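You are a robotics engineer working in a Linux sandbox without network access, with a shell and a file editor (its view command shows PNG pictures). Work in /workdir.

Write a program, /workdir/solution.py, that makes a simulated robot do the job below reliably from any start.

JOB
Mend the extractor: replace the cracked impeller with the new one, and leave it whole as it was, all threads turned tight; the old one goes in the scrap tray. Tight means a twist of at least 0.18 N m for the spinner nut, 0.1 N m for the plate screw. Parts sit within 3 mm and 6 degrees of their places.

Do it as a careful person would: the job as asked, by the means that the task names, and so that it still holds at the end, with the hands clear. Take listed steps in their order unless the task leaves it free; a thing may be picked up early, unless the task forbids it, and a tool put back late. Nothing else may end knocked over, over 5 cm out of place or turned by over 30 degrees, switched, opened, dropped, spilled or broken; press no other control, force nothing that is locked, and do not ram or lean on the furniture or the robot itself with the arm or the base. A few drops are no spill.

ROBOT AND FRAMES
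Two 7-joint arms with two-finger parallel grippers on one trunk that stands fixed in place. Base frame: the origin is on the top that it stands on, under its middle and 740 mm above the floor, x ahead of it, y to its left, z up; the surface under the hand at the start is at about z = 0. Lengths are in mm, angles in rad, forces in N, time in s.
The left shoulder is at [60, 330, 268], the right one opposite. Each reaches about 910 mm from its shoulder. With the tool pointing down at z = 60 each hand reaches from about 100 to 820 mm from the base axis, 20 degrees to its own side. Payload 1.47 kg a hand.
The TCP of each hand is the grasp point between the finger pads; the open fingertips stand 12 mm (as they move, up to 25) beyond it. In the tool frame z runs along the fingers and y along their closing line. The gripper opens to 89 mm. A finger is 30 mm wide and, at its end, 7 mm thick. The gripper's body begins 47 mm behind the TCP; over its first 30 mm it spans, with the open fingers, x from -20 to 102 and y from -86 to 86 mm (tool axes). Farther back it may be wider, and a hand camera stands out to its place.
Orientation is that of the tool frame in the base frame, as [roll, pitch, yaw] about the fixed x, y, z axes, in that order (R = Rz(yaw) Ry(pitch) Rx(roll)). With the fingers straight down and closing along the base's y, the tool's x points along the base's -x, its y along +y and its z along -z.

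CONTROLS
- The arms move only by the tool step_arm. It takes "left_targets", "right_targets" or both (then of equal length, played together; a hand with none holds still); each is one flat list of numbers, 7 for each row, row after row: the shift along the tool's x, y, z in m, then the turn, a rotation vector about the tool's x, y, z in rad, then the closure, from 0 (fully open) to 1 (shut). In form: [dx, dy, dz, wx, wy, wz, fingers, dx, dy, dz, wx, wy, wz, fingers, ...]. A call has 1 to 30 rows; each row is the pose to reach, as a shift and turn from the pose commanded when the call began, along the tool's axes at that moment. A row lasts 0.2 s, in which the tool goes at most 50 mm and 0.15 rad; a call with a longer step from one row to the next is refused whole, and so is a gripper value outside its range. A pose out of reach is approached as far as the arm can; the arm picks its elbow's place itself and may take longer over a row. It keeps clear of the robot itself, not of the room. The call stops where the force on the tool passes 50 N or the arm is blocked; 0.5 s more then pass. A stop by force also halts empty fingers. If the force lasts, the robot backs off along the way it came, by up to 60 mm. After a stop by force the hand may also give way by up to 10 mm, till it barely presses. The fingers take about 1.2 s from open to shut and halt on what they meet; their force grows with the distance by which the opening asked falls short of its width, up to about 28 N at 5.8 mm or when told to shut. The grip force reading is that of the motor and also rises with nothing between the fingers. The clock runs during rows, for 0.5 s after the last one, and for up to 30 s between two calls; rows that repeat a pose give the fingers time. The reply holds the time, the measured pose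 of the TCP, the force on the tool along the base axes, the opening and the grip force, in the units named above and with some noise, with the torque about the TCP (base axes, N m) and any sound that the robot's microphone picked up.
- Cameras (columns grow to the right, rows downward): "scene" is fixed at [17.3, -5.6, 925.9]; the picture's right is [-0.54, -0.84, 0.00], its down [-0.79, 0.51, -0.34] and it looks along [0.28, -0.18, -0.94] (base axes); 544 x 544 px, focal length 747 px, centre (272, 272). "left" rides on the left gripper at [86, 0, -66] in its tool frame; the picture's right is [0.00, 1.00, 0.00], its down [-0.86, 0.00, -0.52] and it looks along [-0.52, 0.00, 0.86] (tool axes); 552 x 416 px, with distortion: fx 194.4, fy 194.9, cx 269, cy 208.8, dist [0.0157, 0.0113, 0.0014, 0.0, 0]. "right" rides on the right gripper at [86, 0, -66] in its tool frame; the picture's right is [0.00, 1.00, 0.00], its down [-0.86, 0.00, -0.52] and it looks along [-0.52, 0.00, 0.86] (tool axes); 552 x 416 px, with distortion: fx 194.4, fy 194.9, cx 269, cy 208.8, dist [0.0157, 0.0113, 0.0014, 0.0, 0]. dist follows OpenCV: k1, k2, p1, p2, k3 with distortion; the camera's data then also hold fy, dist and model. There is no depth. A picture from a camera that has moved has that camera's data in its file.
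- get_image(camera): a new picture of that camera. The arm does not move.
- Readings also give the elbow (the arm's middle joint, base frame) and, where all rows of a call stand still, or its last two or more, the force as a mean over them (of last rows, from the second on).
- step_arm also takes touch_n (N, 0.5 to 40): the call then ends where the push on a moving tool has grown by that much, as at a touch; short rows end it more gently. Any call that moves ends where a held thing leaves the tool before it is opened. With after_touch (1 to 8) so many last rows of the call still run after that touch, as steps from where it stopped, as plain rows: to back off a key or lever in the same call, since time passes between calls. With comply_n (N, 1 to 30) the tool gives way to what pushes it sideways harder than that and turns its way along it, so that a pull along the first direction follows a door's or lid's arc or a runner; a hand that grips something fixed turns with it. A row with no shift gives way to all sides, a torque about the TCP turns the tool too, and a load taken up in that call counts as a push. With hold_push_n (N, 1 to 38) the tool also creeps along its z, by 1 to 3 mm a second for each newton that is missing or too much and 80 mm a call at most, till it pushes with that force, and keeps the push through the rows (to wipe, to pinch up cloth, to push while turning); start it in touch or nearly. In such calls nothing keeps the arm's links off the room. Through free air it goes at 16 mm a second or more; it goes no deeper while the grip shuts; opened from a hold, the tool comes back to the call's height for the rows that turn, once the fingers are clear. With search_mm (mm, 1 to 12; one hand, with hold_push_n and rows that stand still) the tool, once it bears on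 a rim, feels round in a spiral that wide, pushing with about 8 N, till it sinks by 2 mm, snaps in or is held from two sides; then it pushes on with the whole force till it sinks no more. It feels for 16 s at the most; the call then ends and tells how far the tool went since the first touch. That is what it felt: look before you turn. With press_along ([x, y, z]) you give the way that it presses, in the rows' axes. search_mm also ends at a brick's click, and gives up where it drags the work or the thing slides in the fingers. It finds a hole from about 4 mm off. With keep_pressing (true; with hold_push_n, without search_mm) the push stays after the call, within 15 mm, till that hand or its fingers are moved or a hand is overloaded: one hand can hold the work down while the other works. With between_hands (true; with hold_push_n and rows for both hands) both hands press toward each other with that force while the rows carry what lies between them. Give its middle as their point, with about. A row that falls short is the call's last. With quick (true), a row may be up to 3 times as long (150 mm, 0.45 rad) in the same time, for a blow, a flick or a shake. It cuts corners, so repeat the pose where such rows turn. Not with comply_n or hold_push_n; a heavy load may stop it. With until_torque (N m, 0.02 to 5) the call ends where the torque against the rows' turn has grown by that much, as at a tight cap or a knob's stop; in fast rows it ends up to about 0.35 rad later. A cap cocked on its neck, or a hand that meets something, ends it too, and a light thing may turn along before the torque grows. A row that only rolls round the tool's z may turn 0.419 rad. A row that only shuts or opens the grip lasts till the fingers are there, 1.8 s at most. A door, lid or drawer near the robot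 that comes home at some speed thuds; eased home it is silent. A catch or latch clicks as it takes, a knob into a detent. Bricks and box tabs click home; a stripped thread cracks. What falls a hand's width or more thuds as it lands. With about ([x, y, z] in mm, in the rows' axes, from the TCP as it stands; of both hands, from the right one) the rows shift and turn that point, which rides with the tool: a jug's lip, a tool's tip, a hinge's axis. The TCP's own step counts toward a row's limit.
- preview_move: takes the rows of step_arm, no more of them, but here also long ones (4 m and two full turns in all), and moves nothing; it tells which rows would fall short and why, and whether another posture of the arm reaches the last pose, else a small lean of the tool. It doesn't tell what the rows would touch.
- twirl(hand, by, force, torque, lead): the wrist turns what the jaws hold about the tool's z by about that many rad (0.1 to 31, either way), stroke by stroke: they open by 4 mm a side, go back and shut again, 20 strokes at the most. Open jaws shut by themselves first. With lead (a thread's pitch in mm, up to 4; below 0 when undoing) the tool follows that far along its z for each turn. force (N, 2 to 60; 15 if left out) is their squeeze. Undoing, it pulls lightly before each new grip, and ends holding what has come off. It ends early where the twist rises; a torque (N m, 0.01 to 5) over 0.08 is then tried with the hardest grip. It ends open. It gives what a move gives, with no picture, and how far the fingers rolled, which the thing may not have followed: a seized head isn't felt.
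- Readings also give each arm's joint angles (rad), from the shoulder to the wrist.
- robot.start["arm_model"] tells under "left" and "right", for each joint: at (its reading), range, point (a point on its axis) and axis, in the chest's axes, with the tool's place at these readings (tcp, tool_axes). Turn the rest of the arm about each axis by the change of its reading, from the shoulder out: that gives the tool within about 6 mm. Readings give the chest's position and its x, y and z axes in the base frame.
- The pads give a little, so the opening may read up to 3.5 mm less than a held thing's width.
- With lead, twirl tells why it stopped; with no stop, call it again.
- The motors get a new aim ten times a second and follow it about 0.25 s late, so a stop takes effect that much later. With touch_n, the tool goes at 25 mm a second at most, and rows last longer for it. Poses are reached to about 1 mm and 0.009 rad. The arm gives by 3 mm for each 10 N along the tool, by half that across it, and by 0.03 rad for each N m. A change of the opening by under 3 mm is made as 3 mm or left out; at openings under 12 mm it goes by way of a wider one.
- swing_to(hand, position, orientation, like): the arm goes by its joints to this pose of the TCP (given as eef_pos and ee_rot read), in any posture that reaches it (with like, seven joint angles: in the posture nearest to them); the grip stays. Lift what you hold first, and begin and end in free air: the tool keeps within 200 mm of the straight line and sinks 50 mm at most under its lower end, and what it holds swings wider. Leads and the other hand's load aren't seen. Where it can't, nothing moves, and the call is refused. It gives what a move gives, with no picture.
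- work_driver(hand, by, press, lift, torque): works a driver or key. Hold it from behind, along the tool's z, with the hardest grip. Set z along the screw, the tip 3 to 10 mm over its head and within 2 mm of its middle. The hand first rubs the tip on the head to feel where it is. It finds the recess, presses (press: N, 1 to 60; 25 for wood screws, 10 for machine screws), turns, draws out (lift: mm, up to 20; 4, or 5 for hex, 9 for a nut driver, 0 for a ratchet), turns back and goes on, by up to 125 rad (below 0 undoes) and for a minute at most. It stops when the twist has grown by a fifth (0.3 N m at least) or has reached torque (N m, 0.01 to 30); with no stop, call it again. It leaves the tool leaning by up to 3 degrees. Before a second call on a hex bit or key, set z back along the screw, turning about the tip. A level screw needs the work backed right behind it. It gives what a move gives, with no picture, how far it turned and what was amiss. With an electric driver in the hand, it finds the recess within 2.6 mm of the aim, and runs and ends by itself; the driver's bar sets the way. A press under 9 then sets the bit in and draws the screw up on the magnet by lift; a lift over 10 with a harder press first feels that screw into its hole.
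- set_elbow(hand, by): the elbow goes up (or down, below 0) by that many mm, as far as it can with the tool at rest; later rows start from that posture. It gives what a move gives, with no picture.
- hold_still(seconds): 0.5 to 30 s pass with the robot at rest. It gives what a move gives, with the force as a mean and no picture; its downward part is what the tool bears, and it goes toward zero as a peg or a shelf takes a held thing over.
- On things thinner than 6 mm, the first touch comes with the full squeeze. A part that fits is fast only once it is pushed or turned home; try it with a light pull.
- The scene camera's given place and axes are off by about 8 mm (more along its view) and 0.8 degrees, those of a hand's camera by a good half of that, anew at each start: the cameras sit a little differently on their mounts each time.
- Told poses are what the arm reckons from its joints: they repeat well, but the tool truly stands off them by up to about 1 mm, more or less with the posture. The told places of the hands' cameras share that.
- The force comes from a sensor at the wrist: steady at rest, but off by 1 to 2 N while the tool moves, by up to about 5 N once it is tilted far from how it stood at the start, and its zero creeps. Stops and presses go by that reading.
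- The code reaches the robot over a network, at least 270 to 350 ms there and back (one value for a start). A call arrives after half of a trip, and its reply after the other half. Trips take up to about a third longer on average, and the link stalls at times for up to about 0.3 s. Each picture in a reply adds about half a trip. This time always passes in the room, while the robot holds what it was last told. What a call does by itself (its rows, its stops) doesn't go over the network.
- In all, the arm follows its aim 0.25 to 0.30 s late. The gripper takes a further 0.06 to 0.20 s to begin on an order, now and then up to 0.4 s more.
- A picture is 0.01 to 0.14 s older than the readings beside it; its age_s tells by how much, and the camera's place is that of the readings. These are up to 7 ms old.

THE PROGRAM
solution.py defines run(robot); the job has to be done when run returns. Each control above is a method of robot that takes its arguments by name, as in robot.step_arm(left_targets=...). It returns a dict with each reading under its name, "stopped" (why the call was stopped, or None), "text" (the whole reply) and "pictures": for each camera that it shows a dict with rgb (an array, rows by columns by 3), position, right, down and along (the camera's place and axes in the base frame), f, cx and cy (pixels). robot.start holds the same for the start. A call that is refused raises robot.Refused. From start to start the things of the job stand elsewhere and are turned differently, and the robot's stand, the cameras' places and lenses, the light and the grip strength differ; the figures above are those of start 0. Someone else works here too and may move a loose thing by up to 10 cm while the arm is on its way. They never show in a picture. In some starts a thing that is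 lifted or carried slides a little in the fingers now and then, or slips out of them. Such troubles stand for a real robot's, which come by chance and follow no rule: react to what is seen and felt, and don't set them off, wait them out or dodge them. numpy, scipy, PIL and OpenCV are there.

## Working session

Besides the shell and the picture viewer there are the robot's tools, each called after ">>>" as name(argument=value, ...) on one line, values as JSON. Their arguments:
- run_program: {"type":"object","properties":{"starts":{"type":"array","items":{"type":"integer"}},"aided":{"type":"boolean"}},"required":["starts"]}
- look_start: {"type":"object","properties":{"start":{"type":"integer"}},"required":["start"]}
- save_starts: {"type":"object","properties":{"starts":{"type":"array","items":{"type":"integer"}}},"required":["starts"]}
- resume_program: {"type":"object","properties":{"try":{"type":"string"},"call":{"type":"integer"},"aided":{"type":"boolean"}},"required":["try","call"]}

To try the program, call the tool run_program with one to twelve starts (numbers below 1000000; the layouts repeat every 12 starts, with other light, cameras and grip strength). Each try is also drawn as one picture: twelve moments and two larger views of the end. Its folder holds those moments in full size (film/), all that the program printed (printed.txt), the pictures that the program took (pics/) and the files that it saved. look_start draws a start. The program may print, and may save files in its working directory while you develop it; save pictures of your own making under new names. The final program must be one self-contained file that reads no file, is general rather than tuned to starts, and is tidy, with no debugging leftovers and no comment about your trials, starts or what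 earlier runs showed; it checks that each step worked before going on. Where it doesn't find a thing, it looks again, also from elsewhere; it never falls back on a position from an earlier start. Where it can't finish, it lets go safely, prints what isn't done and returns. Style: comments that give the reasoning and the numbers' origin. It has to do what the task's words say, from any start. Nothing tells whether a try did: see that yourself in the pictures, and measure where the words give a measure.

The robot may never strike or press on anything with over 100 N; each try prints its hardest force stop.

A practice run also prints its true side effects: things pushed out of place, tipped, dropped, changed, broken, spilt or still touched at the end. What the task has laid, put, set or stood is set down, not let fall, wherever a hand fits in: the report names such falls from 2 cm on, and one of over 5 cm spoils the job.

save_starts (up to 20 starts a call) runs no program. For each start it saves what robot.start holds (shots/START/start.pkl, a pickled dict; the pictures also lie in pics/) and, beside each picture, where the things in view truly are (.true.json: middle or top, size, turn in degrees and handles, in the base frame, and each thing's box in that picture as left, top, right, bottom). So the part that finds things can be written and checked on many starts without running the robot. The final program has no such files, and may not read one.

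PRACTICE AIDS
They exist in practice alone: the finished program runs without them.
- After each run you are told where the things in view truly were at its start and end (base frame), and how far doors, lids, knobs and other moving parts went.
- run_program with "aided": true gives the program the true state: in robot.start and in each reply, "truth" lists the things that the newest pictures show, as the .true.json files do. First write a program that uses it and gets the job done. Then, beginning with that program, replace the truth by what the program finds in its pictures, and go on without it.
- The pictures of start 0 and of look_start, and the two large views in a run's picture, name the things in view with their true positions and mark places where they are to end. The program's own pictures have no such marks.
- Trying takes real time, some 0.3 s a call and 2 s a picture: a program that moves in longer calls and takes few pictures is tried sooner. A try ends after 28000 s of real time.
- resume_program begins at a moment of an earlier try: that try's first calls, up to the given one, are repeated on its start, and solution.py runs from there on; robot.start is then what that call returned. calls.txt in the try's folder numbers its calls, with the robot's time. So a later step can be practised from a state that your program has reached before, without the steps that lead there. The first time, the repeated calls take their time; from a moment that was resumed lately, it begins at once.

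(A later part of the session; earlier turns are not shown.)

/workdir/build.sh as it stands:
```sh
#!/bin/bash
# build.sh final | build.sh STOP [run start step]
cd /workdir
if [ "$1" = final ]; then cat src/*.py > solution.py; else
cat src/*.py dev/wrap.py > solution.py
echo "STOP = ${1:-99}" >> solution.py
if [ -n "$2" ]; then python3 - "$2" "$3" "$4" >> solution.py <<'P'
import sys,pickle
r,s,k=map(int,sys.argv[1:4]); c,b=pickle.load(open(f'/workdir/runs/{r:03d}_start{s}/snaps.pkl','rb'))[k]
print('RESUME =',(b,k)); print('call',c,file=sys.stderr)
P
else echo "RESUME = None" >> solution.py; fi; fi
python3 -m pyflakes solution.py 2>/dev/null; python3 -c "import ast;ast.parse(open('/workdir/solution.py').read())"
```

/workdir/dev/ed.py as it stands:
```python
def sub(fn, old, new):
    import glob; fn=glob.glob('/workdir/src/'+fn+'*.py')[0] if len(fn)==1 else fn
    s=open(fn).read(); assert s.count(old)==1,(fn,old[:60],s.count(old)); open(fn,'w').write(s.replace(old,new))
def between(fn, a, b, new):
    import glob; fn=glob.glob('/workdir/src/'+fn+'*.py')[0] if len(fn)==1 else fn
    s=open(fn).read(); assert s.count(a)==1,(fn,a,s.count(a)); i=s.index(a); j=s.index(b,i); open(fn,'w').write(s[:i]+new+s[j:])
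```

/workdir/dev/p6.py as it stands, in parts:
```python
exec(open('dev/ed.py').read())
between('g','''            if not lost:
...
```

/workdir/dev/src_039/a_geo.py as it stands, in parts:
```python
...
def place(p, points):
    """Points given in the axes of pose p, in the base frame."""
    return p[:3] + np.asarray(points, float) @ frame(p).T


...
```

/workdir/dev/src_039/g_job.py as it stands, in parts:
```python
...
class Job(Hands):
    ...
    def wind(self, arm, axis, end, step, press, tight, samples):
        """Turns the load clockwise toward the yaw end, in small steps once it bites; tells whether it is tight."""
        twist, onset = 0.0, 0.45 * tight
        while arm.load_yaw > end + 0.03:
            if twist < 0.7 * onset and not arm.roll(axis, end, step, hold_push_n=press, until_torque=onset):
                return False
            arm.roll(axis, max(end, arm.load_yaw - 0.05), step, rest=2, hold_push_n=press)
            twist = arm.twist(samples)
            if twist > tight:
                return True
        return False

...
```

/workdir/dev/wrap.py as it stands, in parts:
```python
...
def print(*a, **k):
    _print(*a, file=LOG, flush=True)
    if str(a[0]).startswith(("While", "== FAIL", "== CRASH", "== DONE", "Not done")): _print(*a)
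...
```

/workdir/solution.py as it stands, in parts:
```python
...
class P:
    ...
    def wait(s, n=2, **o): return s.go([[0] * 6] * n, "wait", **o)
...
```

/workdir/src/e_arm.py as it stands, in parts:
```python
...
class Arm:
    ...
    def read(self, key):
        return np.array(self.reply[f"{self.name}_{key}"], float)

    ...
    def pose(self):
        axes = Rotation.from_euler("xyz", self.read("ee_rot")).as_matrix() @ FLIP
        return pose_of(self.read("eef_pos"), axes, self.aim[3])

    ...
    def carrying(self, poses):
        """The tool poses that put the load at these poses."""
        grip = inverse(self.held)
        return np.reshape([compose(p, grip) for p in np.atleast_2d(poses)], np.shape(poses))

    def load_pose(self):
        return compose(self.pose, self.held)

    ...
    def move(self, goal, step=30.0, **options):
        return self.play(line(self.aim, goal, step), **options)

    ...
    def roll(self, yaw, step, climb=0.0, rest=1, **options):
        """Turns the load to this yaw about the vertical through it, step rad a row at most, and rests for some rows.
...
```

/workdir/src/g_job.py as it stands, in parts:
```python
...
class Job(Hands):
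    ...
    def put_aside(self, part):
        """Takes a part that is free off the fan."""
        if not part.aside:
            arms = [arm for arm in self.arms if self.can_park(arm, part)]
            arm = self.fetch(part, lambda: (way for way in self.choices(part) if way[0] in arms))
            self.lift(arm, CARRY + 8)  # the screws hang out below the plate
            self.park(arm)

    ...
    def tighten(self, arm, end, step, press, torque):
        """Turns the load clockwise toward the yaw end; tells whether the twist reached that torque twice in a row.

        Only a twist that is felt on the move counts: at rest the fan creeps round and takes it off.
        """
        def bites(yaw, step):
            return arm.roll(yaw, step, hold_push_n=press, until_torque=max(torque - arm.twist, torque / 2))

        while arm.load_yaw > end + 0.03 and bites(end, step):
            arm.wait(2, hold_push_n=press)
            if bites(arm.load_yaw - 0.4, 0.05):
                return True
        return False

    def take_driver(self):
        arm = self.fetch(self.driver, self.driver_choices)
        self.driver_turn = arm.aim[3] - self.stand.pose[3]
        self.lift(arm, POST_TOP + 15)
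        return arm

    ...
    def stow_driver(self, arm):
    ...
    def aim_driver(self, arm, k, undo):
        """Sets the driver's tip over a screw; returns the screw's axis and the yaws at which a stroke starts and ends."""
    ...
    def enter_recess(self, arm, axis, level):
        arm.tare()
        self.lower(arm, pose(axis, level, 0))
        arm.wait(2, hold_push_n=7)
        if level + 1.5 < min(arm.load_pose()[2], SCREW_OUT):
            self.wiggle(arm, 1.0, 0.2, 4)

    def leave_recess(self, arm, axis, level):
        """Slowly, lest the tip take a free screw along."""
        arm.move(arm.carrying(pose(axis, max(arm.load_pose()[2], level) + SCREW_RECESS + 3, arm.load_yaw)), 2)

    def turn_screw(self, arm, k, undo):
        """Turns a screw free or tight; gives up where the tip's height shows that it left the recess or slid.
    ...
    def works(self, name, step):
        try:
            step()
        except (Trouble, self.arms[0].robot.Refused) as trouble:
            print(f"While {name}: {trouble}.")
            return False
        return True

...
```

```bash
cd /workdir; python3 - <<'P'
exec(open('dev/ed.py').read())
sub('g','''        while arm.load_yaw > end + 0.03 and bites(end, step):
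            arm.wait(2, hold_push_n=press)
            if bites(arm.load_yaw - 0.4, 0.05):
                return True
''','''        while arm.load_yaw > end + 0.03:
            if bites(max(end, arm.load_yaw - 2.4), step):  # as far as fits into one call
                arm.wait(2, hold_push_n=press)
                if bites(arm.load_yaw - 0.4, 0.05):
                    return True
''')
P
cat > dev/x_jam.py <<'P'

def xjam(job):
    robot = job.arms[0].robot
    fan0 = job.housing.pose.copy()
    arm = job.take_driver()
    def T(tag, k):
        r = robot.get_image(camera=arm.name); h = [t for t in r["truth"] if t["name"] == "fan housing"]
        sp = place(job.housing.pose, (*SCREWS[k], 0))
        sc = sorted([t for t in r["truth"] if t["name"] == "plate screw"], key=lambda t: np.linalg.norm(sp[:2] - t["centre"][:2]))[:1]
        if h and sc: print("X %-16s k%d hand %.0f tip %.1f fan %s %.0f screw %s rel %.0f tilt %s" % (tag, k, np.degrees(arm.load_yaw), arm.load_pose()[2], h[0]["centre"][:2], h[0]["yaw"], sc[0]["centre"], (sc[0]["yaw"] - h[0]["yaw"]) % 360, sc[0]["tilt"]))
        else: print("X %-16s k%d hand %.0f tip %.1f unseen" % (tag, k, np.degrees(arm.load_yaw), arm.load_pose()[2]), h, sc)
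    variant = int(abs(fan0[0]) + abs(fan0[1])) // 20
    for k in (0, 1):
        axis, start, end = job.aim_driver(arm, k, True); T("fresh", k)
        job.enter_recess(arm, axis, SCREW_IN); arm.roll(end, 0.4, hold_push_n=7, until_torque=0.5); job.tight[k] = False
        job.leave_recess(arm, axis, 58); T("one out", k); job.levels[k] = 57.7
        arm.move(arm.carrying(pose(axis, CARRY, arm.load_yaw)), 4)
        ok = any(job.turn_screw(arm, k, False) for _ in range(3)); T("tight %s" % ok, k)
        ok = any(job.turn_screw(arm, k, True) for _ in range(4)); T("free %s" % ok, k)
        axis, start, end = job.aim_driver(arm, k, True); lo, hi = start, end
        state = dict(inside=False)
        def room(cw, ccw):
            y = arm.load_yaw
            if state["inside"] and y - cw > lo - 0.1 and y + ccw < hi + 0.1: return
            opts = [y + n * QUARTER for n in range(-4, 5)]
            best = max(opts, key=lambda o: min(o - cw - lo, hi - o - ccw))
            if state["inside"]: job.leave_recess(arm, axis, 63)
            arm.roll(best, 0.4); job.enter_recess(arm, axis, 63); state["inside"] = True
        def turn(by, press=7, torque=0.14, step=0.07):
            arm.wait(2, hold_push_n=press); y = arm.load_yaw
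            return arm.roll(y + by, max(step, abs(by) / 28), hold_push_n=press, until_torque=torque), arm.load_yaw - y
        def provoke():
            for cw in (0.0, 0.2, 0.4, 0.8, 1.5):
                room(cw, 0.6)
                if cw: turn(-cw); T("cw %.1f" % cw, k)
                b, d = turn(cw + 0.6); T("ccw %s %.2f" % ("JAM" if b else "ok", d), k)
                if b: return True
            return False
        cures = [("light", 0, 1.5), ("cw0.5", 0.5, 7), ("cw1.0", 1.0, 7), ("cw2.0", 2.0, 7), ("cw3.2", 3.2, 7), ("heavy", 0, 18)]
        if k == 1: cures = [("cw3.2", 3.2, 7), ("cw2.0", 2.0, 7), ("cw1.4", 1.4, 3), ("cw0.7", 0.7, 2), ("light", 0, 1.0)]
        jammed = False
        for name, cw, press in cures:
            if not jammed and not provoke(): print("X no jam"); break
            cw = min(cw, hi - lo - 0.7); room(cw, 0.7)
            if cw: b, d = turn(-cw); T("%s %s" % (name, "BITE" if b else ""), k)
            jammed, d = turn(cw + 0.7, press, 0.3 if name == "heavy" else 0.14); T("CURE %s %s %.2f" % (name, "JAM" if jammed else "FREED", d), k)
        job.leave_recess(arm, axis, 63); arm.move(arm.carrying(pose(axis, CARRY, arm.load_yaw)), 2)
    job.stow_driver(arm)
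_steps = Job.steps
def steps(self):
    s = _steps(self); return s[:2] + [("xjam", lambda: xjam(self)), ("plate", lambda: self.put_aside(self.plate))]
Job.steps = steps
def attempt(self, name, step): return self.works(name, step) or (name != "xjam" and name != "plate" and self.works("free", self.free_hands) and self.works(name, step))
Job.attempt = attempt
P
./build.sh 99; cat dev/x_jam.py >> solution.py; python3 -m pyflakes solution.py
```

```text
python3.13: No module named pyflakes
```

>>> run_program(starts=[84,85,88,89,92,95], aided=true)

```text
start 84: the program ran to its end; ended at 1045 s after 561 calls; force stops 0; side effects: xf plate is still touched; picture: runs/041_start84/film.png
truly, at the start (base frame, mm): fan housing middle [237.0, -176.0, 31.0], turned -102.0 degrees; new impeller middle [190.0, 25.0, 17.0], turned -106.0 degrees; inlet plate middle [220.0, -173.0, 59.0], turned -102.0 degrees; spinner nut middle [220.0, -173.0, 52.0], turned -102.0 degrees; plate screw middle [233.0, -113.0, 51.0], turned -102.0 degrees; plate screw middle [208.0, -233.0, 51.0], turned -102.0 degrees; fan grille middle [220.0, -173.0, 73.0], turned -102.0 degrees; cracked impeller middle [220.0, -173.0, 29.0], turned -102.0 degrees; scrap tray top [234.0, -389.0, 4.0], turned -109.0 degrees; fan leaflet middle [525.0, -156.0, 133.0], turned -93.0 degrees; scrap tray middle [234.0, -389.0, 15.0], turned -109.0 degrees; screwdriver stand middle [53.0, -524.0, 43.0], turned -121.0 degrees
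truly, at the end (base frame, mm): fan housing middle [223.0, -161.0, 31.0], turned -71.0 degrees; new impeller middle [190.0, 25.0, 17.0], turned -106.0 degrees; inlet plate middle [207.0, -166.0, 65.0], turned -71.0 degrees; spinner nut middle [206.0, -167.0, 52.0], turned -71.0 degrees; plate screw middle [187.0, -109.0, 57.0], turned 120.0 degrees; plate screw middle [226.0, -224.0, 57.0], turned 98.0 degrees; fan grille middle [322.0, 159.0, 16.0], turned -33.0 degrees; cracked impeller middle [206.0, -167.0, 29.0], turned -71.0 degrees; scrap tray top [234.0, -389.0, 4.0], turned -109.0 degrees; scrap tray middle [234.0, -389.0, 15.0], turned -109.0 degrees; fan leaflet middle [525.0, -156.0, 133.0], turned -93.0 degrees; cross screwdriver middle [91.0, -514.0, 114.0], turned -134.0 degrees; screwdriver stand middle [53.0, -524.0, 43.0], turned -121.0 degrees
While plate: the plate doesn't come free.
== FAILED plate

start 85: the program ran to its end; ended at 857 s after 454 calls; force stops 0; side effects: xf plate is still touched; picture: runs/041_start85/film.png
truly, at the start (base frame, mm): fan housing middle [175.0, -135.0, 31.0], turned -29.0 degrees; new impeller middle [182.0, 126.0, 17.0], turned -155.0 degrees; inlet plate middle [167.0, -150.0, 59.0], turned -29.0 degrees; spinner nut middle [167.0, -150.0, 52.0], turned -29.0 degrees; plate screw middle [220.0, -179.0, 51.0], turned -29.0 degrees; fan grille middle [167.0, -150.0, 73.0], turned -29.0 degrees; cracked impeller middle [167.0, -150.0, 29.0], turned -29.0 degrees; scrap tray top [322.0, -402.0, 4.0], turned -68.0 degrees; fan leaflet middle [492.0, -60.0, 133.0], turned -77.0 degrees; scrap tray middle [322.0, -402.0, 15.0], turned -68.0 degrees; screwdriver stand middle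 [112.0, -503.0, 43.0], turned -85.0 degrees
truly, at the end (base frame, mm): fan housing middle [168.0, -134.0, 31.0], turned -19.0 degrees; new impeller middle [182.0, 126.0, 17.0], turned -155.0 degrees; inlet plate middle [162.0, -151.0, 69.0], turned -19.0 degrees; spinner nut middle [163.0, -151.0, 52.0], turned -19.0 degrees; plate screw middle [105.0, -130.0, 57.0], turned -17.0 degrees; plate screw middle [221.0, -171.0, 64.0], turned 12.0 degrees; fan grille middle [440.0, -600.0, 16.0], turned -64.0 degrees; cracked impeller middle [163.0, -151.0, 29.0], turned -19.0 degrees; scrap tray top [322.0, -402.0, 4.0], turned -68.0 degrees; scrap tray middle [322.0, -402.0, 15.0], turned -68.0 degrees; cross screwdriver middle [135.0, -469.0, 114.0], turned -77.0 degrees; fan leaflet middle [492.0, -60.0, 133.0], turned -77.0 degrees; screwdriver stand middle [112.0, -502.0, 43.0], turned -85.0 degrees
While plate: the plate doesn't come free.
== FAILED plate

start 88: the program ran to its end; ended at 906 s after 479 calls; force stops 0; side effects: none; picture: runs/041_start88/film.png
truly, at the start (base frame, mm): fan housing middle [241.0, -50.0, 31.0], turned 51.0 degrees; new impeller middle [10.0, -165.0, 17.0], turned -151.0 degrees; inlet plate middle [255.0, -61.0, 59.0], turned 51.0 degrees; fan grille middle [255.0, -61.0, 73.0], turned 51.0 degrees; cracked impeller middle [255.0, -61.0, 29.0], turned 51.0 degrees; scrap tray top [126.0, 174.0, 4.0], turned 95.0 degrees; cross screwdriver middle [292.0, 350.0, 114.0], turned 117.0 degrees; screwdriver stand middle [299.0, 389.0, 43.0], turned 122.0 degrees
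truly, at the end (base frame, mm): fan housing middle [245.0, -57.0, 31.0], turned 63.0 degrees; new impeller middle [10.0, -165.0, 17.0], turned -151.0 degrees; inlet plate middle [201.0, 540.0, 7.0], turned -140.0 degrees; spinner nut middle [261.0, -64.0, 52.0], turned 63.0 degrees; plate screw middle [248.0, 578.0, 9.0], turned 10.0 degrees; plate screw middle [155.0, 499.0, 9.0], turned 159.0 degrees; fan grille middle [299.0, 161.0, 16.0], turned 93.0 degrees; cracked impeller middle [261.0, -64.0, 29.0], turned 63.0 degrees; scrap tray top [126.0, 174.0, 4.0], turned 95.0 degrees; screwdriver stand middle [299.0, 388.0, 43.0], turned 121.0 degrees; cross screwdriver middle [291.0, 350.0, 114.0], turned 121.0 degrees; scrap tray middle [126.0, 174.0, 15.0], turned 95.0 degrees
== DONE

start 89: the program ran to its end; ended at 934 s after 509 calls; force stops 0; side effects: none; picture: runs/041_start89/film.png
truly, at the start (base frame, mm): fan housing middle [230.0, -57.0, 31.0], turned -110.0 degrees; new impeller middle [121.0, 131.0, 17.0], turned 90.0 degrees; inlet plate middle [214.0, -51.0, 59.0], turned -110.0 degrees; plate screw middle [235.0, 6.0, 51.0], turned -110.0 degrees; plate screw middle [193.0, -109.0, 51.0], turned -110.0 degrees; fan grille middle [214.0, -51.0, 73.0], turned -110.0 degrees; cracked impeller middle [214.0, -51.0, 29.0], turned -110.0 degrees; scrap tray top [241.0, -305.0, 4.0], turned -89.0 degrees; cross screwdriver middle [196.0, -435.0, 114.0], turned -89.0 degrees; fan leaflet middle [483.0, -150.0, 133.0], turned -94.0 degrees; scrap tray middle [241.0, -305.0, 15.0], turned -89.0 degrees; screwdriver stand middle [172.0, -467.0, 43.0], turned -84.0 degrees
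truly, at the end (base frame, mm): fan housing middle [233.0, -47.0, 31.0], turned -92.0 degrees; new impeller middle [121.0, 131.0, 17.0], turned 90.0 degrees; inlet plate middle [401.0, -521.0, 7.0], turned 167.0 degrees; spinner nut middle [216.0, -46.0, 52.0], turned -92.0 degrees; plate screw middle [460.0, -534.0, 9.0], turned -64.0 degrees; plate screw middle [341.0, -507.0, 9.0], turned -162.0 degrees; fan grille middle [300.0, 180.0, 16.0], turned -60.0 degrees; cracked impeller middle [216.0, -46.0, 29.0], turned -92.0 degrees; scrap tray top [241.0, -305.0, 4.0], turned -89.0 degrees; cross screwdriver middle [195.0, -436.0, 114.0], turned -71.0 degrees; screwdriver stand middle [172.0, -466.0, 43.0], turned -84.0 degrees; scrap tray middle [241.0, -305.0, 15.0], turned -89.0 degrees; fan leaflet middle [483.0, -150.0, 133.0], turned -94.0 degrees
== DONE

start 92: the program ran to its end; ended at 943 s after 491 calls; force stops 0; side effects: none; picture: runs/041_start92/film.png
truly, at the start (base frame, mm): fan housing middle [204.0, -123.0, 31.0], turned -44.0 degrees; new impeller middle [289.0, 82.0, 17.0], turned 147.0 degrees; inlet plate middle [192.0, -135.0, 59.0], turned -44.0 degrees; fan grille middle [192.0, -135.0, 73.0], turned -44.0 degrees; cracked impeller middle [192.0, -135.0, 29.0], turned -44.0 degrees; scrap tray top [233.0, -438.0, 4.0], turned -102.0 degrees; fan leaflet middle [504.0, -170.0, 133.0], turned -93.0 degrees; scrap tray middle [233.0, -438.0, 15.0], turned -102.0 degrees
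truly, at the end (base frame, mm): fan housing middle [201.0, -117.0, 31.0], turned -29.0 degrees; new impeller middle [289.0, 82.0, 17.0], turned 147.0 degrees; inlet plate middle [401.0, 221.0, 7.0], turned 56.0 degrees; spinner nut middle [193.0, -133.0, 52.0], turned -28.0 degrees; plate screw middle [367.0, 171.0, 9.0], turned -45.0 degrees; plate screw middle [435.0, 272.0, 9.0], turned 81.0 degrees; fan grille middle [140.0, 140.0, 16.0], turned -100.0 degrees; cracked impeller middle [193.0, -133.0, 29.0], turned -29.0 degrees; scrap tray top [233.0, -438.0, 4.0], turned -102.0 degrees; fan leaflet middle [504.0, -170.0, 133.0], turned -93.0 degrees; scrap tray middle [233.0, -438.0, 15.0], turned -102.0 degrees; cross screwdriver middle [46.0, -508.0, 114.0], turned -99.0 degrees
== DONE

start 95: the program ran to its end; ended at 862 s after 467 calls; force stops 0; side effects: xf plate is still touched; picture: runs/041_start95/film.png
truly, at the start (base frame, mm): fan housing middle [231.0, -185.0, 31.0], turned -87.0 degrees; new impeller middle [176.0, 11.0, 17.0], turned 114.0 degrees; inlet plate middle [214.0, -186.0, 59.0], turned -87.0 degrees; spinner nut middle [214.0, -186.0, 52.0], turned -87.0 degrees; plate screw middle [218.0, -247.0, 51.0], turned -87.0 degrees; fan grille middle [214.0, -186.0, 73.0], turned -87.0 degrees; cracked impeller middle [214.0, -186.0, 29.0], turned -87.0 degrees; scrap tray top [271.0, -408.0, 4.0], turned -91.0 degrees; fan leaflet middle [497.0, -119.0, 133.0], turned -84.0 degrees; scrap tray middle [271.0, -408.0, 15.0], turned -91.0 degrees
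truly, at the end (base frame, mm): fan housing middle [240.0, -186.0, 31.0], turned -78.0 degrees; new impeller middle [176.0, 11.0, 17.0], turned 114.0 degrees; inlet plate middle [223.0, -190.0, 67.0], turned -78.0 degrees; spinner nut middle [224.0, -189.0, 52.0], turned -78.0 degrees; plate screw middle [211.0, -130.0, 57.0], turned -24.0 degrees; plate screw middle [236.0, -249.0, 61.0], turned 28.0 degrees; fan grille middle [220.0, 180.0, 16.0], turned -107.0 degrees; cracked impeller middle [224.0, -189.0, 29.0], turned -78.0 degrees; scrap tray top [271.0, -408.0, 4.0], turned -91.0 degrees; scrap tray middle [271.0, -408.0, 15.0], turned -91.0 degrees; fan leaflet middle [497.0, -119.0, 133.0], turned -84.0 degrees; cross screwdriver middle [122.0, -485.0, 114.0], turned -79.0 degrees; screwdriver stand middle [99.0, -518.0, 43.0], turned -83.0 degrees
While plate: the plate doesn't come free.
== FAILED plate
```

```bash
cd /workdir; for s in 84 85 88 89 92 95; do echo "--- $s"; grep -E "^X " runs/041_start$s/log.txt | sed 's/\[//g; s/\]//g; s/\.0,/,/g; s/\.0 / /g' | cut -c3-110; done | head -230
```

```text
--- 84
fresh            k0 hand -101 tip 69 fan 237, -174 -102 screw 207, -231, 51 rel 0 tilt 0
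one out          k0 hand 169 tip 62 fan 237, -174 -102 screw 207, -231, 52 rel 266 tilt 0
tight True       k0 hand 155 tip 78.2 fan 237, -174 -102 screw 207, -230, 51 rel 349 tilt 0
free True        k0 hand 169 tip 76.9 fan 237, -175 -102 screw 207, -230, 57 rel 92 tilt 0
ccw ok 0.60      k0 hand 24 tip 63.3 fan 237, -174 -102 screw 208, -231, 57 rel 126 tilt 0
cw 0.2           k0 hand 12 tip 63.2 fan 237, -175 -102 screw 208, -231, 57 rel 115 tilt 0
ccw ok 0.80      k0 hand 58 tip 63.4 fan 237, -175 -102 screw 208, -231, 57 rel 160 tilt 0
cw 0.4           k0 hand 35 tip 63.4 fan 237, -175 -102 screw 208, -231, 57 rel 138 tilt 0
ccw JAM 0.26     k0 hand 50 tip 63.3 fan 233, -175 -98 screw 207, -232, 57 rel 147 tilt 0
CURE light JAM 0.07 k0 hand 54 tip 63.5 fan 232, -171 -95 screw 209, -231, 57 rel 148 tilt 0
cw0.5            k0 hand 26 tip 63.3 fan 232, -171 -95 screw 209, -231, 57 rel 120 tilt 0
CURE cw0.5 FREED 1.20 k0 hand 94 tip 63.2 fan 232, -171 -95 screw 209, -231, 57 rel 188 tilt 0
ccw ok 0.60      k0 hand 129 tip 63.2 fan 232, -171 -95 screw 209, -231, 57 rel 222 tilt 0
cw 0.2           k0 hand 117 tip 63.2 fan 232, -171 -95 screw 209, -231, 57 rel 211 tilt 0
ccw ok 0.80      k0 hand 163 tip 63.3 fan 232, -171 -95 screw 209, -231, 57 rel 257 tilt 0
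cw 0.4           k0 hand 50 tip 66.2 fan 231, -171 -95 screw 209, -231, 57 rel 239 tilt 0
ccw ok 1.00      k0 hand 108 tip 64 fan 231, -171 -95 screw 209, -231, 57 rel 249 tilt 0
cw 0.8           k0 hand 62 tip 63.1 fan 231, -171 -95 screw 209, -231, 57 rel 244 tilt 0
ccw JAM 0.12     k0 hand 69 tip 63.2 fan 228, -171 -92 screw 209, -231, 57 rel 248 tilt 0
cw1            k0 hand 11 tip 63 fan 228, -171 -92 screw 209, -231, 57 rel 192 tilt 0
CURE cw1 FREED 1.70 k0 hand 109 tip 63.4 fan 228, -171 -92 screw 209, -231, 57 rel 289 tilt 0
ccw ok 0.60      k0 hand 143 tip 63 fan 228, -171 -92 screw 209, -231, 57 rel 324 tilt 0
cw 0.2           k0 hand 42 tip 63.1 fan 228, -171 -92 screw 209, -231, 57 rel 314 tilt 0
ccw ok 0.80      k0 hand 87 tip 63.3 fan 228, -171 -92 screw 209, -231, 57 rel 0 tilt 0
cw 0.4           k0 hand 64 tip 63.1 fan 228, -171 -92 screw 209, -231, 57 rel 337 tilt 0
ccw JAM 0.27     k0 hand 80 tip 63.3 fan 225, -170 -88 screw 209, -232, 57 rel 347 tilt 0
cw2            k0 hand -34 tip 62.7 fan 225, -170 -88 screw 209, -232, 57 rel 234 tilt 0
CURE cw2 FREED 2.70 k0 hand 120 tip 63.1 fan 225, -170 -88 screw 210, -231, 57 rel 28 tilt 0
ccw ok 0.60      k0 hand 155 tip 63.2 fan 225, -170 -88 screw 210, -231, 57 rel 62 tilt 0
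cw 0.2           k0 hand 53 tip 65.9 fan 225, -170 -88 screw 210, -232, 57 rel 52 tilt 0
ccw ok 0.80      k0 hand 99 tip 66.2 fan 225, -170 -88 screw 210, -231, 57 rel 97 tilt 0
cw 0.4           k0 hand 76 tip 64.2 fan 225, -170 -88 screw 209, -232, 57 rel 82 tilt 0
ccw JAM 0.27     k0 hand 91 tip 63.2 fan 220, -169 -85 screw 208, -232, 57 rel 85 tilt 0
cw3.2            k0 hand -92 tip 62.3 fan 220, -169 -85 screw 208, -232, 56 rel 265 tilt 0
CURE cw3.2 FREED 3.90 k0 hand 131 tip 63 fan 220, -169 -85 screw 209, -232, 57 rel 125 tilt 0
ccw ok 0.60      k0 hand 166 tip 63 fan 220, -169 -85 screw 209, -232, 57 rel 160 tilt 0
cw 0.2           k0 hand -26 tip 63 fan 220, -169 -85 screw 209, -232, 57 rel 150 tilt 0
ccw JAM 0.13     k0 hand -18 tip 62.8 fan 217, -166 -81 screw 210, -229, 57 rel 152 tilt 0
CURE heavy JAM 0.07 k0 hand -14 tip 62.9 fan 215, -167 -78 screw 211, -230, 57 rel 152 tilt 0
fresh            k1 hand -75 tip 69 fan 215, -167 -78 screw 186, -110, 51 rel 0 tilt 0
one out          k1 hand 195 tip 62.3 fan 215, -167 -78 screw 186, -110, 52 rel 269 tilt 0
tight True       k1 hand 175 tip 77.8 fan 215, -166 -78 screw 186, -110, 51 rel 346 tilt 0
free True        k1 hand 195 tip 76.9 fan 215, -166 -78 screw 186, -110, 57 rel 93 tilt 0
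ccw ok 0.60      k1 hand 50 tip 63.2 fan 215, -166 -79 screw 186, -110, 57 rel 130 tilt 0
cw 0.2           k1 hand 38 tip 63 fan 215, -166 -79 screw 186, -110, 57 rel 118 tilt 0
ccw ok 0.80      k1 hand 84 tip 63.1 fan 215, -166 -79 screw 186, -110, 57 rel 164 tilt 0
cw 0.4           k1 hand 61 tip 63 fan 215, -166 -79 screw 186, -110, 57 rel 141 tilt 0
ccw JAM 0.26     k1 hand 76 tip 63.3 fan 219, -163 -75 screw 186, -108, 57 rel 151 tilt 0
cw3.2            k1 hand -17 tip 62.5 fan 219, -163 -75 screw 186, -108, 57 rel 56 tilt 0
CURE cw3.2 FREED 3.90 k1 hand 206 tip 63.2 fan 219, -163 -75 screw 187, -109, 57 rel 278 tilt 0
ccw ok 0.60      k1 hand 61 tip 62.8 fan 219, -163 -75 screw 186, -109, 57 rel 317 tilt 0
cw 0.2           k1 hand 49 tip 62.8 fan 219, -163 -75 screw 186, -109, 57 rel 306 tilt 0
ccw ok 0.80      k1 hand 95 tip 63 fan 219, -163 -75 screw 186, -109, 57 rel 352 tilt 0
cw 0.4           k1 hand 72 tip 62.9 fan 219, -163 -75 screw 186, -109, 57 rel 329 tilt 0
ccw JAM 0.27     k1 hand 88 tip 63 fan 223, -163 -71 screw 187, -110, 57 rel 339 tilt 0
cw2            k1 hand -27 tip 62.6 fan 223, -163 -71 screw 187, -110, 57 rel 226 tilt 0
CURE cw2 FREED 2.70 k1 hand 128 tip 63.1 fan 223, -162 -71 screw 187, -110, 57 rel 20 tilt 0
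ccw ok 0.60      k1 hand 163 tip 63.3 fan 223, -162 -71 screw 187, -110, 57 rel 54 tilt 0
cw 0.2           k1 hand 151 tip 63 fan 223, -162 -71 screw 187, -110, 57 rel 43 tilt 0
ccw ok 0.80      k1 hand 197 tip 63 fan 223, -162 -71 screw 187, -110, 57 rel 89 tilt 0
cw 0.4           k1 hand -6 tip 64.2 fan 223, -162 -71 screw 187, -110, 57 rel 80 tilt 0
ccw ok 1.00      k1 hand 51 tip 63 fan 223, -162 -71 screw 187, -110, 57 rel 125 tilt 0
cw 0.8           k1 hand 5 tip 62.9 fan 223, -162 -71 screw 187, -110, 57 rel 79 tilt 0
ccw ok 1.40      k1 hand 86 tip 62.9 fan 223, -162 -71 screw 187, -109, 57 rel 158 tilt 0
cw 1.5           k1 hand -0 tip 62.5 fan 223, -162 -71 screw 187, -110, 57 rel 72 tilt 0
ccw ok 2.10      k1 hand 120 tip 63 fan 223, -162 -71 screw 187, -109, 57 rel 192 tilt 0
no jam
--- 85
fresh            k0 hand -92 tip 68.8 fan 174, -137 -30 screw 219, -182, 51 rel 0 tilt 0
one out          k0 hand 178 tip 63.3 fan 174, -137 -30 screw 219, -182, 52 rel 204 tilt 0
tight True       k0 hand -46 tip 77.9 fan 174, -137 -30 screw 219, -182, 51 rel 346 tilt 0
free True        k0 hand 178 tip 76.4 fan 175, -137 -30 screw 219, -182, 57 rel 117 tilt 0
ccw ok 0.60      k0 hand 33 tip 62.8 fan 175, -137 -30 screw 219, -182, 57 rel 153 tilt 0
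cw 0.2           k0 hand 21 tip 62.8 fan 175, -137 -30 screw 219, -182, 57 rel 142 tilt 0
ccw ok 0.80      k0 hand 67 tip 62.7 fan 175, -137 -30 screw 219, -182, 57 rel 187 tilt 0
cw 0.4           k0 hand 44 tip 62.9 fan 175, -137 -30 screw 219, -182, 57 rel 164 tilt 0
ccw JAM 0.26     k0 hand 59 tip 62.8 fan 173, -138 -26 screw 220, -180, 57 rel 173 tilt 0
CURE light JAM 0.06 k0 hand 62 tip 62.8 fan 169, -141 -22 screw 219, -180, 57 rel 174 tilt 0
cw0.5            k0 hand 34 tip 62.7 fan 169, -141 -22 screw 219, -180, 57 rel 146 tilt 0
CURE cw0.5 FREED 1.20 k0 hand 102 tip 62.9 fan 169, -141 -22 screw 220, -180, 57 rel 214 tilt 0
ccw ok 0.60      k0 hand 137 tip 62.8 fan 169, -141 -22 screw 220, -180, 57 rel 248 tilt 0
cw 0.2           k0 hand 125 tip 62.9 fan 169, -141 -22 screw 220, -180, 57 rel 237 tilt 0
ccw ok 0.80      k0 hand 171 tip 62.8 fan 169, -141 -22 screw 220, -180, 57 rel 283 tilt 0
cw 0.4           k0 hand 58 tip 62.9 fan 170, -141 -22 screw 219, -180, 57 rel 261 tilt 0
ccw ok 1.00      k0 hand 116 tip 63 fan 170, -141 -22 screw 219, -180, 57 rel 318 tilt 0
cw 0.8           k0 hand 70 tip 62.8 fan 170, -141 -22 screw 219, -180, 57 rel 273 tilt 0
ccw ok 1.40      k0 hand 150 tip 62.7 fan 170, -141 -22 screw 219, -181, 57 rel 352 tilt 0
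cw 1.5           k0 hand -26 tip 62.8 fan 169, -141 -22 screw 219, -180, 57 rel 267 tilt 0
ccw ok 2.10      k0 hand 94 tip 62.9 fan 170, -141 -22 screw 220, -180, 57 rel 27 tilt 0
no jam
fresh            k1 hand -58 tip 68.6 fan 170, -141 -22 screw 107, -134, 51 rel 0 tilt 0
one out          k1 hand 212 tip 63.1 fan 170, -141 -22 screw 107, -134, 52 rel 230 tilt 0
tight True       k1 hand -41 tip 78.1 fan 170, -141 -22 screw 107, -134, 51 rel 344 tilt 0
free True        k1 hand 212 tip 77.2 fan 170, -141 -23 screw 106, -133, 57 rel 234 tilt 0
ccw ok 0.60      k1 hand 66 tip 62.9 fan 170, -141 -23 screw 107, -133, 57 rel 269 tilt 0
cw 0.2           k1 hand 55 tip 62.9 fan 170, -141 -23 screw 107, -133, 57 rel 258 tilt 0
ccw ok 0.80      k1 hand 101 tip 62.9 fan 170, -141 -23 screw 106, -133, 57 rel 304 tilt 0
cw 0.4           k1 hand 78 tip 63 fan 170, -141 -23 screw 107, -133, 57 rel 281 tilt 0
ccw JAM 0.25     k1 hand 92 tip 63.1 fan 168, -135 -19 screw 105, -131, 57 rel 290 tilt 0
cw3.2            k1 hand -1 tip 65.4 fan 168, -135 -19 screw 105, -131, 57 rel 220 tilt 0
CURE cw3.2 FREED 3.90 k1 hand 222 tip 65.5 fan 168, -135 -19 screw 105, -131, 57 rel 265 tilt 0
ccw ok 0.60      k1 hand 77 tip 66.1 fan 168, -135 -19 screw 104, -132, 57 rel 300 tilt 0
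cw 0.2           k1 hand 65 tip 65.9 fan 168, -135 -19 screw 105, -131, 57 rel 288 tilt 0
ccw ok 0.80      k1 hand 111 tip 65.7 fan 168, -135 -19 screw 105, -132, 57 rel 334 tilt 0
cw 0.4           k1 hand 88 tip 65.8 fan 168, -135 -19 screw 105, -131, 57 rel 311 tilt 0
ccw ok 1.00      k1 hand 146 tip 65.9 fan 168, -135 -19 screw 105, -131, 57 rel 322 tilt 0
cw 0.8           k1 hand 100 tip 65.7 fan 168, -135 -19 screw 105, -131, 57 rel 278 tilt 0
ccw ok 1.40      k1 hand 180 tip 65.9 fan 168, -135 -19 screw 105, -132, 57 rel 357 tilt 0
cw 1.5           k1 hand 94 tip 65.8 fan 168, -135 -19 screw 105, -131, 57 rel 274 tilt 0
ccw ok 2.10      k1 hand 214 tip 65.9 fan 168, -135 -19 screw 105, -132, 57 rel 27 tilt 0
no jam
--- 88
fresh            k0 hand -191 tip 69.1 fan 242, -51 51 screw 294, -14, 51 rel 0 tilt 0
one out          k0 hand 79 tip 62.6 fan 242, -51 51 screw 293, -14, 52 rel 203 tilt 0
tight True       k0 hand -140 tip 78.3 fan 242, -51 51 screw 294, -14, 51 rel 351 tilt 0
free True        k0 hand 79 tip 76.9 fan 242, -51 51 screw 294, -15, 57 rel 118 tilt 0
ccw ok 0.60      k0 hand -66 tip 66 fan 242, -51 51 screw 294, -15, 57 rel 153 tilt 0
cw 0.2           k0 hand -78 tip 65.9 fan 242, -51 51 screw 293, -15, 57 rel 141 tilt 0
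ccw ok 0.80      k0 hand -32 tip 66.1 fan 242, -51 51 screw 294, -15, 57 rel 187 tilt 0
cw 0.4           k0 hand -55 tip 66 fan 242, -51 51 screw 293, -14, 57 rel 164 tilt 0
ccw JAM 0.27     k0 hand -39 tip 63 fan 245, -52 55 screw 294, -12, 57 rel 173 tilt 0
CURE light JAM 0.05 k0 hand -36 tip 63.1 fan 246, -58 59 screw 293, -15, 57 rel 173 tilt 0
cw0.5            k0 hand -65 tip 62.9 fan 246, -58 59 screw 293, -15, 57 rel 144 tilt 0
CURE cw0.5 FREED 1.20 k0 hand 4 tip 63.2 fan 246, -58 59 screw 293, -15, 57 rel 213 tilt 0
ccw ok 0.60      k0 hand 38 tip 63.4 fan 246, -58 59 screw 293, -15, 57 rel 247 tilt 0
cw 0.2           k0 hand 27 tip 63.3 fan 246, -58 59 screw 293, -15, 57 rel 236 tilt 0
ccw ok 0.80      k0 hand 73 tip 63.3 fan 246, -58 59 screw 293, -15, 57 rel 282 tilt 0
cw 0.4           k0 hand -40 tip 66 fan 246, -58 59 screw 293, -15, 57 rel 238 tilt 0
ccw ok 1.00      k0 hand 17 tip 66.1 fan 246, -58 59 screw 293, -16, 57 rel 266 tilt 6
cw 0.8           k0 hand -29 tip 65.9 fan 246, -58 59 screw 293, -16, 57 rel 262 tilt 6
ccw ok 1.40      k0 hand 51 tip 66.3 fan 246, -58 59 screw 293, -15, 57 rel 272 tilt 0
cw 1.5           k0 hand -125 tip 65.7 fan 246, -58 59 screw 293, -16, 57 rel 251 tilt 6
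ccw ok 2.10      k0 hand -4 tip 66.2 fan 246, -58 59 screw 293, -15, 57 rel 298 tilt 0
no jam
fresh            k1 hand -204 tip 68 fan 246, -58 59 screw 229, -119, 51 rel 0 tilt 0
one out          k1 hand 66 tip 62.3 fan 246, -58 58 screw 229, -119, 52 rel 273 tilt 0
tight True       k1 hand 47 tip 78.4 fan 246, -58 59 screw 229, -119, 51 rel 350 tilt 0
free True        k1 hand 65 tip 76.6 fan 246, -58 58 screw 229, -119, 57 rel 99 tilt 0
ccw ok 0.60      k1 hand -80 tip 65.8 fan 246, -58 58 screw 229, -119, 57 rel 133 tilt 0
cw 0.2           k1 hand -92 tip 65.9 fan 246, -58 58 screw 229, -119, 57 rel 122 tilt 0
ccw ok 0.80      k1 hand -46 tip 65.9 fan 246, -58 58 screw 229, -119, 57 rel 168 tilt 0
cw 0.4           k1 hand -69 tip 65.7 fan 246, -58 58 screw 229, -119, 57 rel 145 tilt 0
ccw ok 1.00      k1 hand -12 tip 63.6 fan 246, -58 58 screw 229, -119, 57 rel 155 tilt 0
cw 0.8           k1 hand -57 tip 62.8 fan 246, -58 58 screw 229, -119, 57 rel 150 tilt 0
ccw JAM 0.10     k1 hand -51 tip 62.8 fan 244, -55 62 screw 230, -117, 57 rel 153 tilt 0
cw3.2            k1 hand -145 tip 59.5 fan 245, -57 63 screw 233, -119, 57 rel 31 tilt 0
CURE cw3.2 FREED 3.90 k1 hand 79 tip 55.4 fan 246, -57 63 screw 233, -119, 57 rel 140 tilt 0
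ccw ok 0.60      k1 hand -67 tip 55.7 fan 246, -57 63 screw 233, -119, 57 rel 149 tilt 0
cw 0.2           k1 hand -78 tip 55.4 fan 246, -57 63 screw 233, -119, 57 rel 149 tilt 0
ccw ok 0.80      k1 hand -33 tip 55.6 fan 246, -57 63 screw 233, -119, 57 rel 149 tilt 0
cw 0.4           k1 hand -55 tip 55.5 fan 245, -57 63 screw 233, -119, 57 rel 149 tilt 0
ccw ok 1.00      k1 hand 2 tip 55.3 fan 245, -57 63 screw 233, -119, 57 rel 149 tilt 0
cw 0.8           k1 hand -44 tip 55.6 fan 245, -57 63 screw 233, -119, 57 rel 149 tilt 0
ccw ok 1.40      k1 hand 36 tip 55.4 fan 245, -57 63 screw 233, -119, 57 rel 149 tilt 0
cw 1.5           k1 hand -50 tip 55.5 fan 245, -57 63 screw 233, -119, 57 rel 149 tilt 0
ccw ok 2.10      k1 hand 71 tip 55.4 fan 245, -57 63 screw 233, -119, 57 rel 149 tilt 0
no jam
--- 89
fresh            k0 hand -76 tip 69 fan 230, -56 -110 screw 193, -107, 51 rel 0 tilt 0
one out          k0 hand 194 tip 62.2 fan 230, -56 -110 screw 193, -107, 52 rel 211 tilt 0
tight True       k0 hand -33 tip 77.9 fan 230, -56 -110 screw 193, -107, 51 rel 350 tilt 0
free True        k0 hand 194 tip 76.4 fan 231, -56 -110 screw 194, -107, 57 rel 123 tilt 0
ccw ok 0.60      k0 hand 49 tip 63 fan 231, -56 -110 screw 194, -107, 57 rel 160 tilt 0
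cw 0.2           k0 hand 37 tip 63 fan 231, -56 -110 screw 194, -107, 57 rel 149 tilt 0
ccw ok 0.80      k0 hand 83 tip 62.9 fan 231, -56 -110 screw 194, -107, 57 rel 195 tilt 0
cw 0.4           k0 hand 60 tip 62.8 fan 231, -56 -110 screw 194, -107, 57 rel 172 tilt 0
ccw JAM 0.27     k0 hand 75 tip 62.8 fan 229, -53 -107 screw 195, -106, 57 rel 182 tilt 0
CURE light JAM 0.06 k0 hand 79 tip 62.8 fan 225, -52 -103 screw 195, -108, 57 rel 181 tilt 0
cw0.5            k0 hand 50 tip 62.9 fan 225, -52 -103 screw 195, -108, 57 rel 153 tilt 0
CURE cw0.5 FREED 1.20 k0 hand 119 tip 63 fan 226, -52 -103 screw 195, -107, 57 rel 221 tilt 0
ccw ok 0.60      k0 hand 153 tip 63 fan 226, -52 -103 screw 195, -107, 57 rel 256 tilt 0
cw 0.2           k0 hand 142 tip 63 fan 226, -52 -103 screw 195, -107, 57 rel 244 tilt 0
ccw ok 0.80      k0 hand 188 tip 63 fan 226, -52 -103 screw 195, -107, 57 rel 290 tilt 0
cw 0.4           k0 hand 75 tip 62.9 fan 226, -52 -103 screw 195, -107, 57 rel 269 tilt 0
ccw JAM 0.28     k0 hand 91 tip 63 fan 223, -48 -100 screw 195, -105, 57 rel 280 tilt 0
cw1            k0 hand 33 tip 62.8 fan 223, -48 -100 screw 195, -105, 57 rel 224 tilt 0
CURE cw1 FREED 1.70 k0 hand 131 tip 63 fan 223, -48 -100 screw 196, -105, 57 rel 321 tilt 0
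ccw ok 0.60      k0 hand 165 tip 63 fan 223, -48 -100 screw 196, -105, 57 rel 355 tilt 0
cw 0.2           k0 hand 154 tip 63 fan 223, -48 -100 screw 196, -105, 57 rel 344 tilt 0
ccw ok 0.80      k0 hand 199 tip 63.1 fan 223, -48 -100 screw 196, -105, 57 rel 29 tilt 0
cw 0.4           k0 hand -3 tip 65.7 fan 223, -48 -100 screw 196, -105, 57 rel 30 tilt 5
ccw ok 1.00      k0 hand 54 tip 65.7 fan 223, -48 -100 screw 196, -105, 57 rel 30 tilt 5
cw 0.8           k0 hand 8 tip 65.7 fan 223, -48 -100 screw 196, -105, 57 rel 27 tilt 6
ccw ok 1.40      k0 hand 88 tip 65.8 fan 223, -48 -100 screw 196, -104, 57 rel 29 tilt 6
cw 1.5           k0 hand 2 tip 65.9 fan 223, -48 -100 screw 196, -104, 57 rel 24 tilt 6
ccw ok 2.10      k0 hand 123 tip 65.9 fan 223, -48 -100 screw 196, -104, 57 rel 31 tilt 5
no jam
fresh            k1 hand -69 tip 67.8 fan 223, -48 -100 screw 217, 15, 51 rel 0 tilt 0
one out          k1 hand 201 tip 62.2 fan 223, -48 -100 screw 217, 15, 52 rel 208 tilt 0
tight True       k1 hand -26 tip 78.2 fan 223, -48 -100 screw 217, 15, 51 rel 349 tilt 0
free True        k1 hand 200 tip 76.9 fan 224, -48 -100 screw 218, 15, 57 rel 122 tilt 0
ccw ok 0.60      k1 hand 55 tip 63.2 fan 224, -48 -100 screw 218, 16, 57 rel 157 tilt 0
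cw 0.2           k1 hand 43 tip 63.2 fan 224, -48 -100 screw 218, 15, 57 rel 145 tilt 0
ccw ok 0.80      k1 hand 89 tip 63.1 fan 224, -48 -100 screw 218, 16, 57 rel 191 tilt 0
cw 0.4           k1 hand 66 tip 63 fan 224, -48 -100 screw 218, 15, 57 rel 168 tilt 0
ccw JAM 0.25     k1 hand 81 tip 63 fan 230, -46 -96 screw 219, 16, 57 rel 178 tilt 0
cw3.2            k1 hand -12 tip 62.5 fan 230, -46 -96 screw 219, 16, 56 rel 0 tilt 0
CURE cw3.2 FREED 3.90 k1 hand 211 tip 63.1 fan 230, -46 -96 screw 218, 17, 57 rel 222 tilt 0
ccw ok 0.60      k1 hand 65 tip 62.9 fan 230, -46 -96 screw 218, 16, 57 rel 253 tilt 0
cw 0.2           k1 hand 54 tip 62.9 fan 230, -46 -96 screw 218, 16, 57 rel 242 tilt 0
ccw ok 0.80      k1 hand 100 tip 62.8 fan 230, -46 -96 screw 218, 17, 57 rel 288 tilt 0
cw 0.4           k1 hand 77 tip 62.9 fan 230, -46 -96 screw 219, 16, 57 rel 265 tilt 0
ccw JAM 0.27     k1 hand 92 tip 62.9 fan 233, -47 -92 screw 218, 15, 57 rel 274 tilt 0
cw2            k1 hand -22 tip 62.4 fan 233, -47 -92 screw 218, 15, 57 rel 160 tilt 0
CURE cw2 FREED 2.70 k1 hand 132 tip 62.9 fan 233, -47 -92 screw 219, 15, 57 rel 315 tilt 0
ccw ok 0.60      k1 hand 167 tip 62.7 fan 233, -47 -92 screw 219, 15, 57 rel 349 tilt 0
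cw 0.2           k1 hand 155 tip 62.7 fan 233, -47 -92 screw 219, 15, 57 rel 338 tilt 0
ccw ok 0.80      k1 hand 201 tip 62.8 fan 233, -47 -92 screw 219, 15, 57 rel 23 tilt 0
cw 0.4           k1 hand -2 tip 62.6 fan 233, -47 -92 screw 218, 15, 57 rel 3 tilt 0
ccw ok 1.00      k1 hand 56 tip 62.7 fan 233, -47 -92 screw 218, 15, 57 rel 60 tilt 0
cw 0.8           k1 hand 10 tip 62.6 fan 233, -47 -92 screw 218, 15, 57 rel 14 tilt 0
ccw ok 1.40      k1 hand 90 tip 62.8 fan 233, -47 -92 screw 218, 15, 57 rel 94 tilt 0
cw 1.5           k1 hand 4 tip 62.5 fan 233, -47 -92 screw 218, 15, 57 rel 8 tilt 0
ccw ok 2.10      k1 hand 124 tip 62.8 fan 233, -47 -92 screw 219, 15, 57 rel 129 tilt 0
no jam
--- 92
fresh            k0 hand -94 tip 69.1 fan 204, -124 -45 screw 235, -179, 51 rel 0 tilt 0
one out          k0 hand 176 tip 62.8 fan 204, -123 -45 screw 235, -179, 52 rel 217 tilt 0
tight True       k0 hand -57 tip 78.1 fan 204, -123 -45 screw 235, -179, 51 rel 349 tilt 0
free True        k0 hand 176 tip 76.6 fan 204, -123 -45 screw 235, -179, 57 rel 129 tilt 0
ccw ok 0.60      k0 hand 30 tip 63 fan 204, -123 -45 screw 236, -178, 57 rel 165 tilt 0
cw 0.2           k0 hand 19 tip 63 fan 204, -123 -45 screw 236, -178, 57 rel 154 tilt 0
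ccw ok 0.80      k0 hand 65 tip 63 fan 204, -123 -45 screw 236, -178, 57 rel 200 tilt 0
cw 0.4           k0 hand 42 tip 63 fan 204, -123 -45 screw 235, -178, 57 rel 177 tilt 0
ccw JAM 0.26     k0 hand 56 tip 63.2 fan 203, -125 -41 screw 237, -178, 57 rel 186 tilt 0
CURE light JAM 0.06 k0 hand 60 tip 63.2 fan 197, -127 -37 screw 236, -177, 57 rel 186 tilt 0
cw0.5            k0 hand 31 tip 62.9 fan 197, -127 -37 screw 236, -177, 57 rel 158 tilt 0
CURE cw0.5 FREED 1.20 k0 hand 100 tip 63.1 fan 197, -127 -37 screw 236, -177, 57 rel 226 tilt 0
ccw ok 0.60      k0 hand 134 tip 63.2 fan 197, -127 -37 screw 236, -177, 57 rel 261 tilt 0
```

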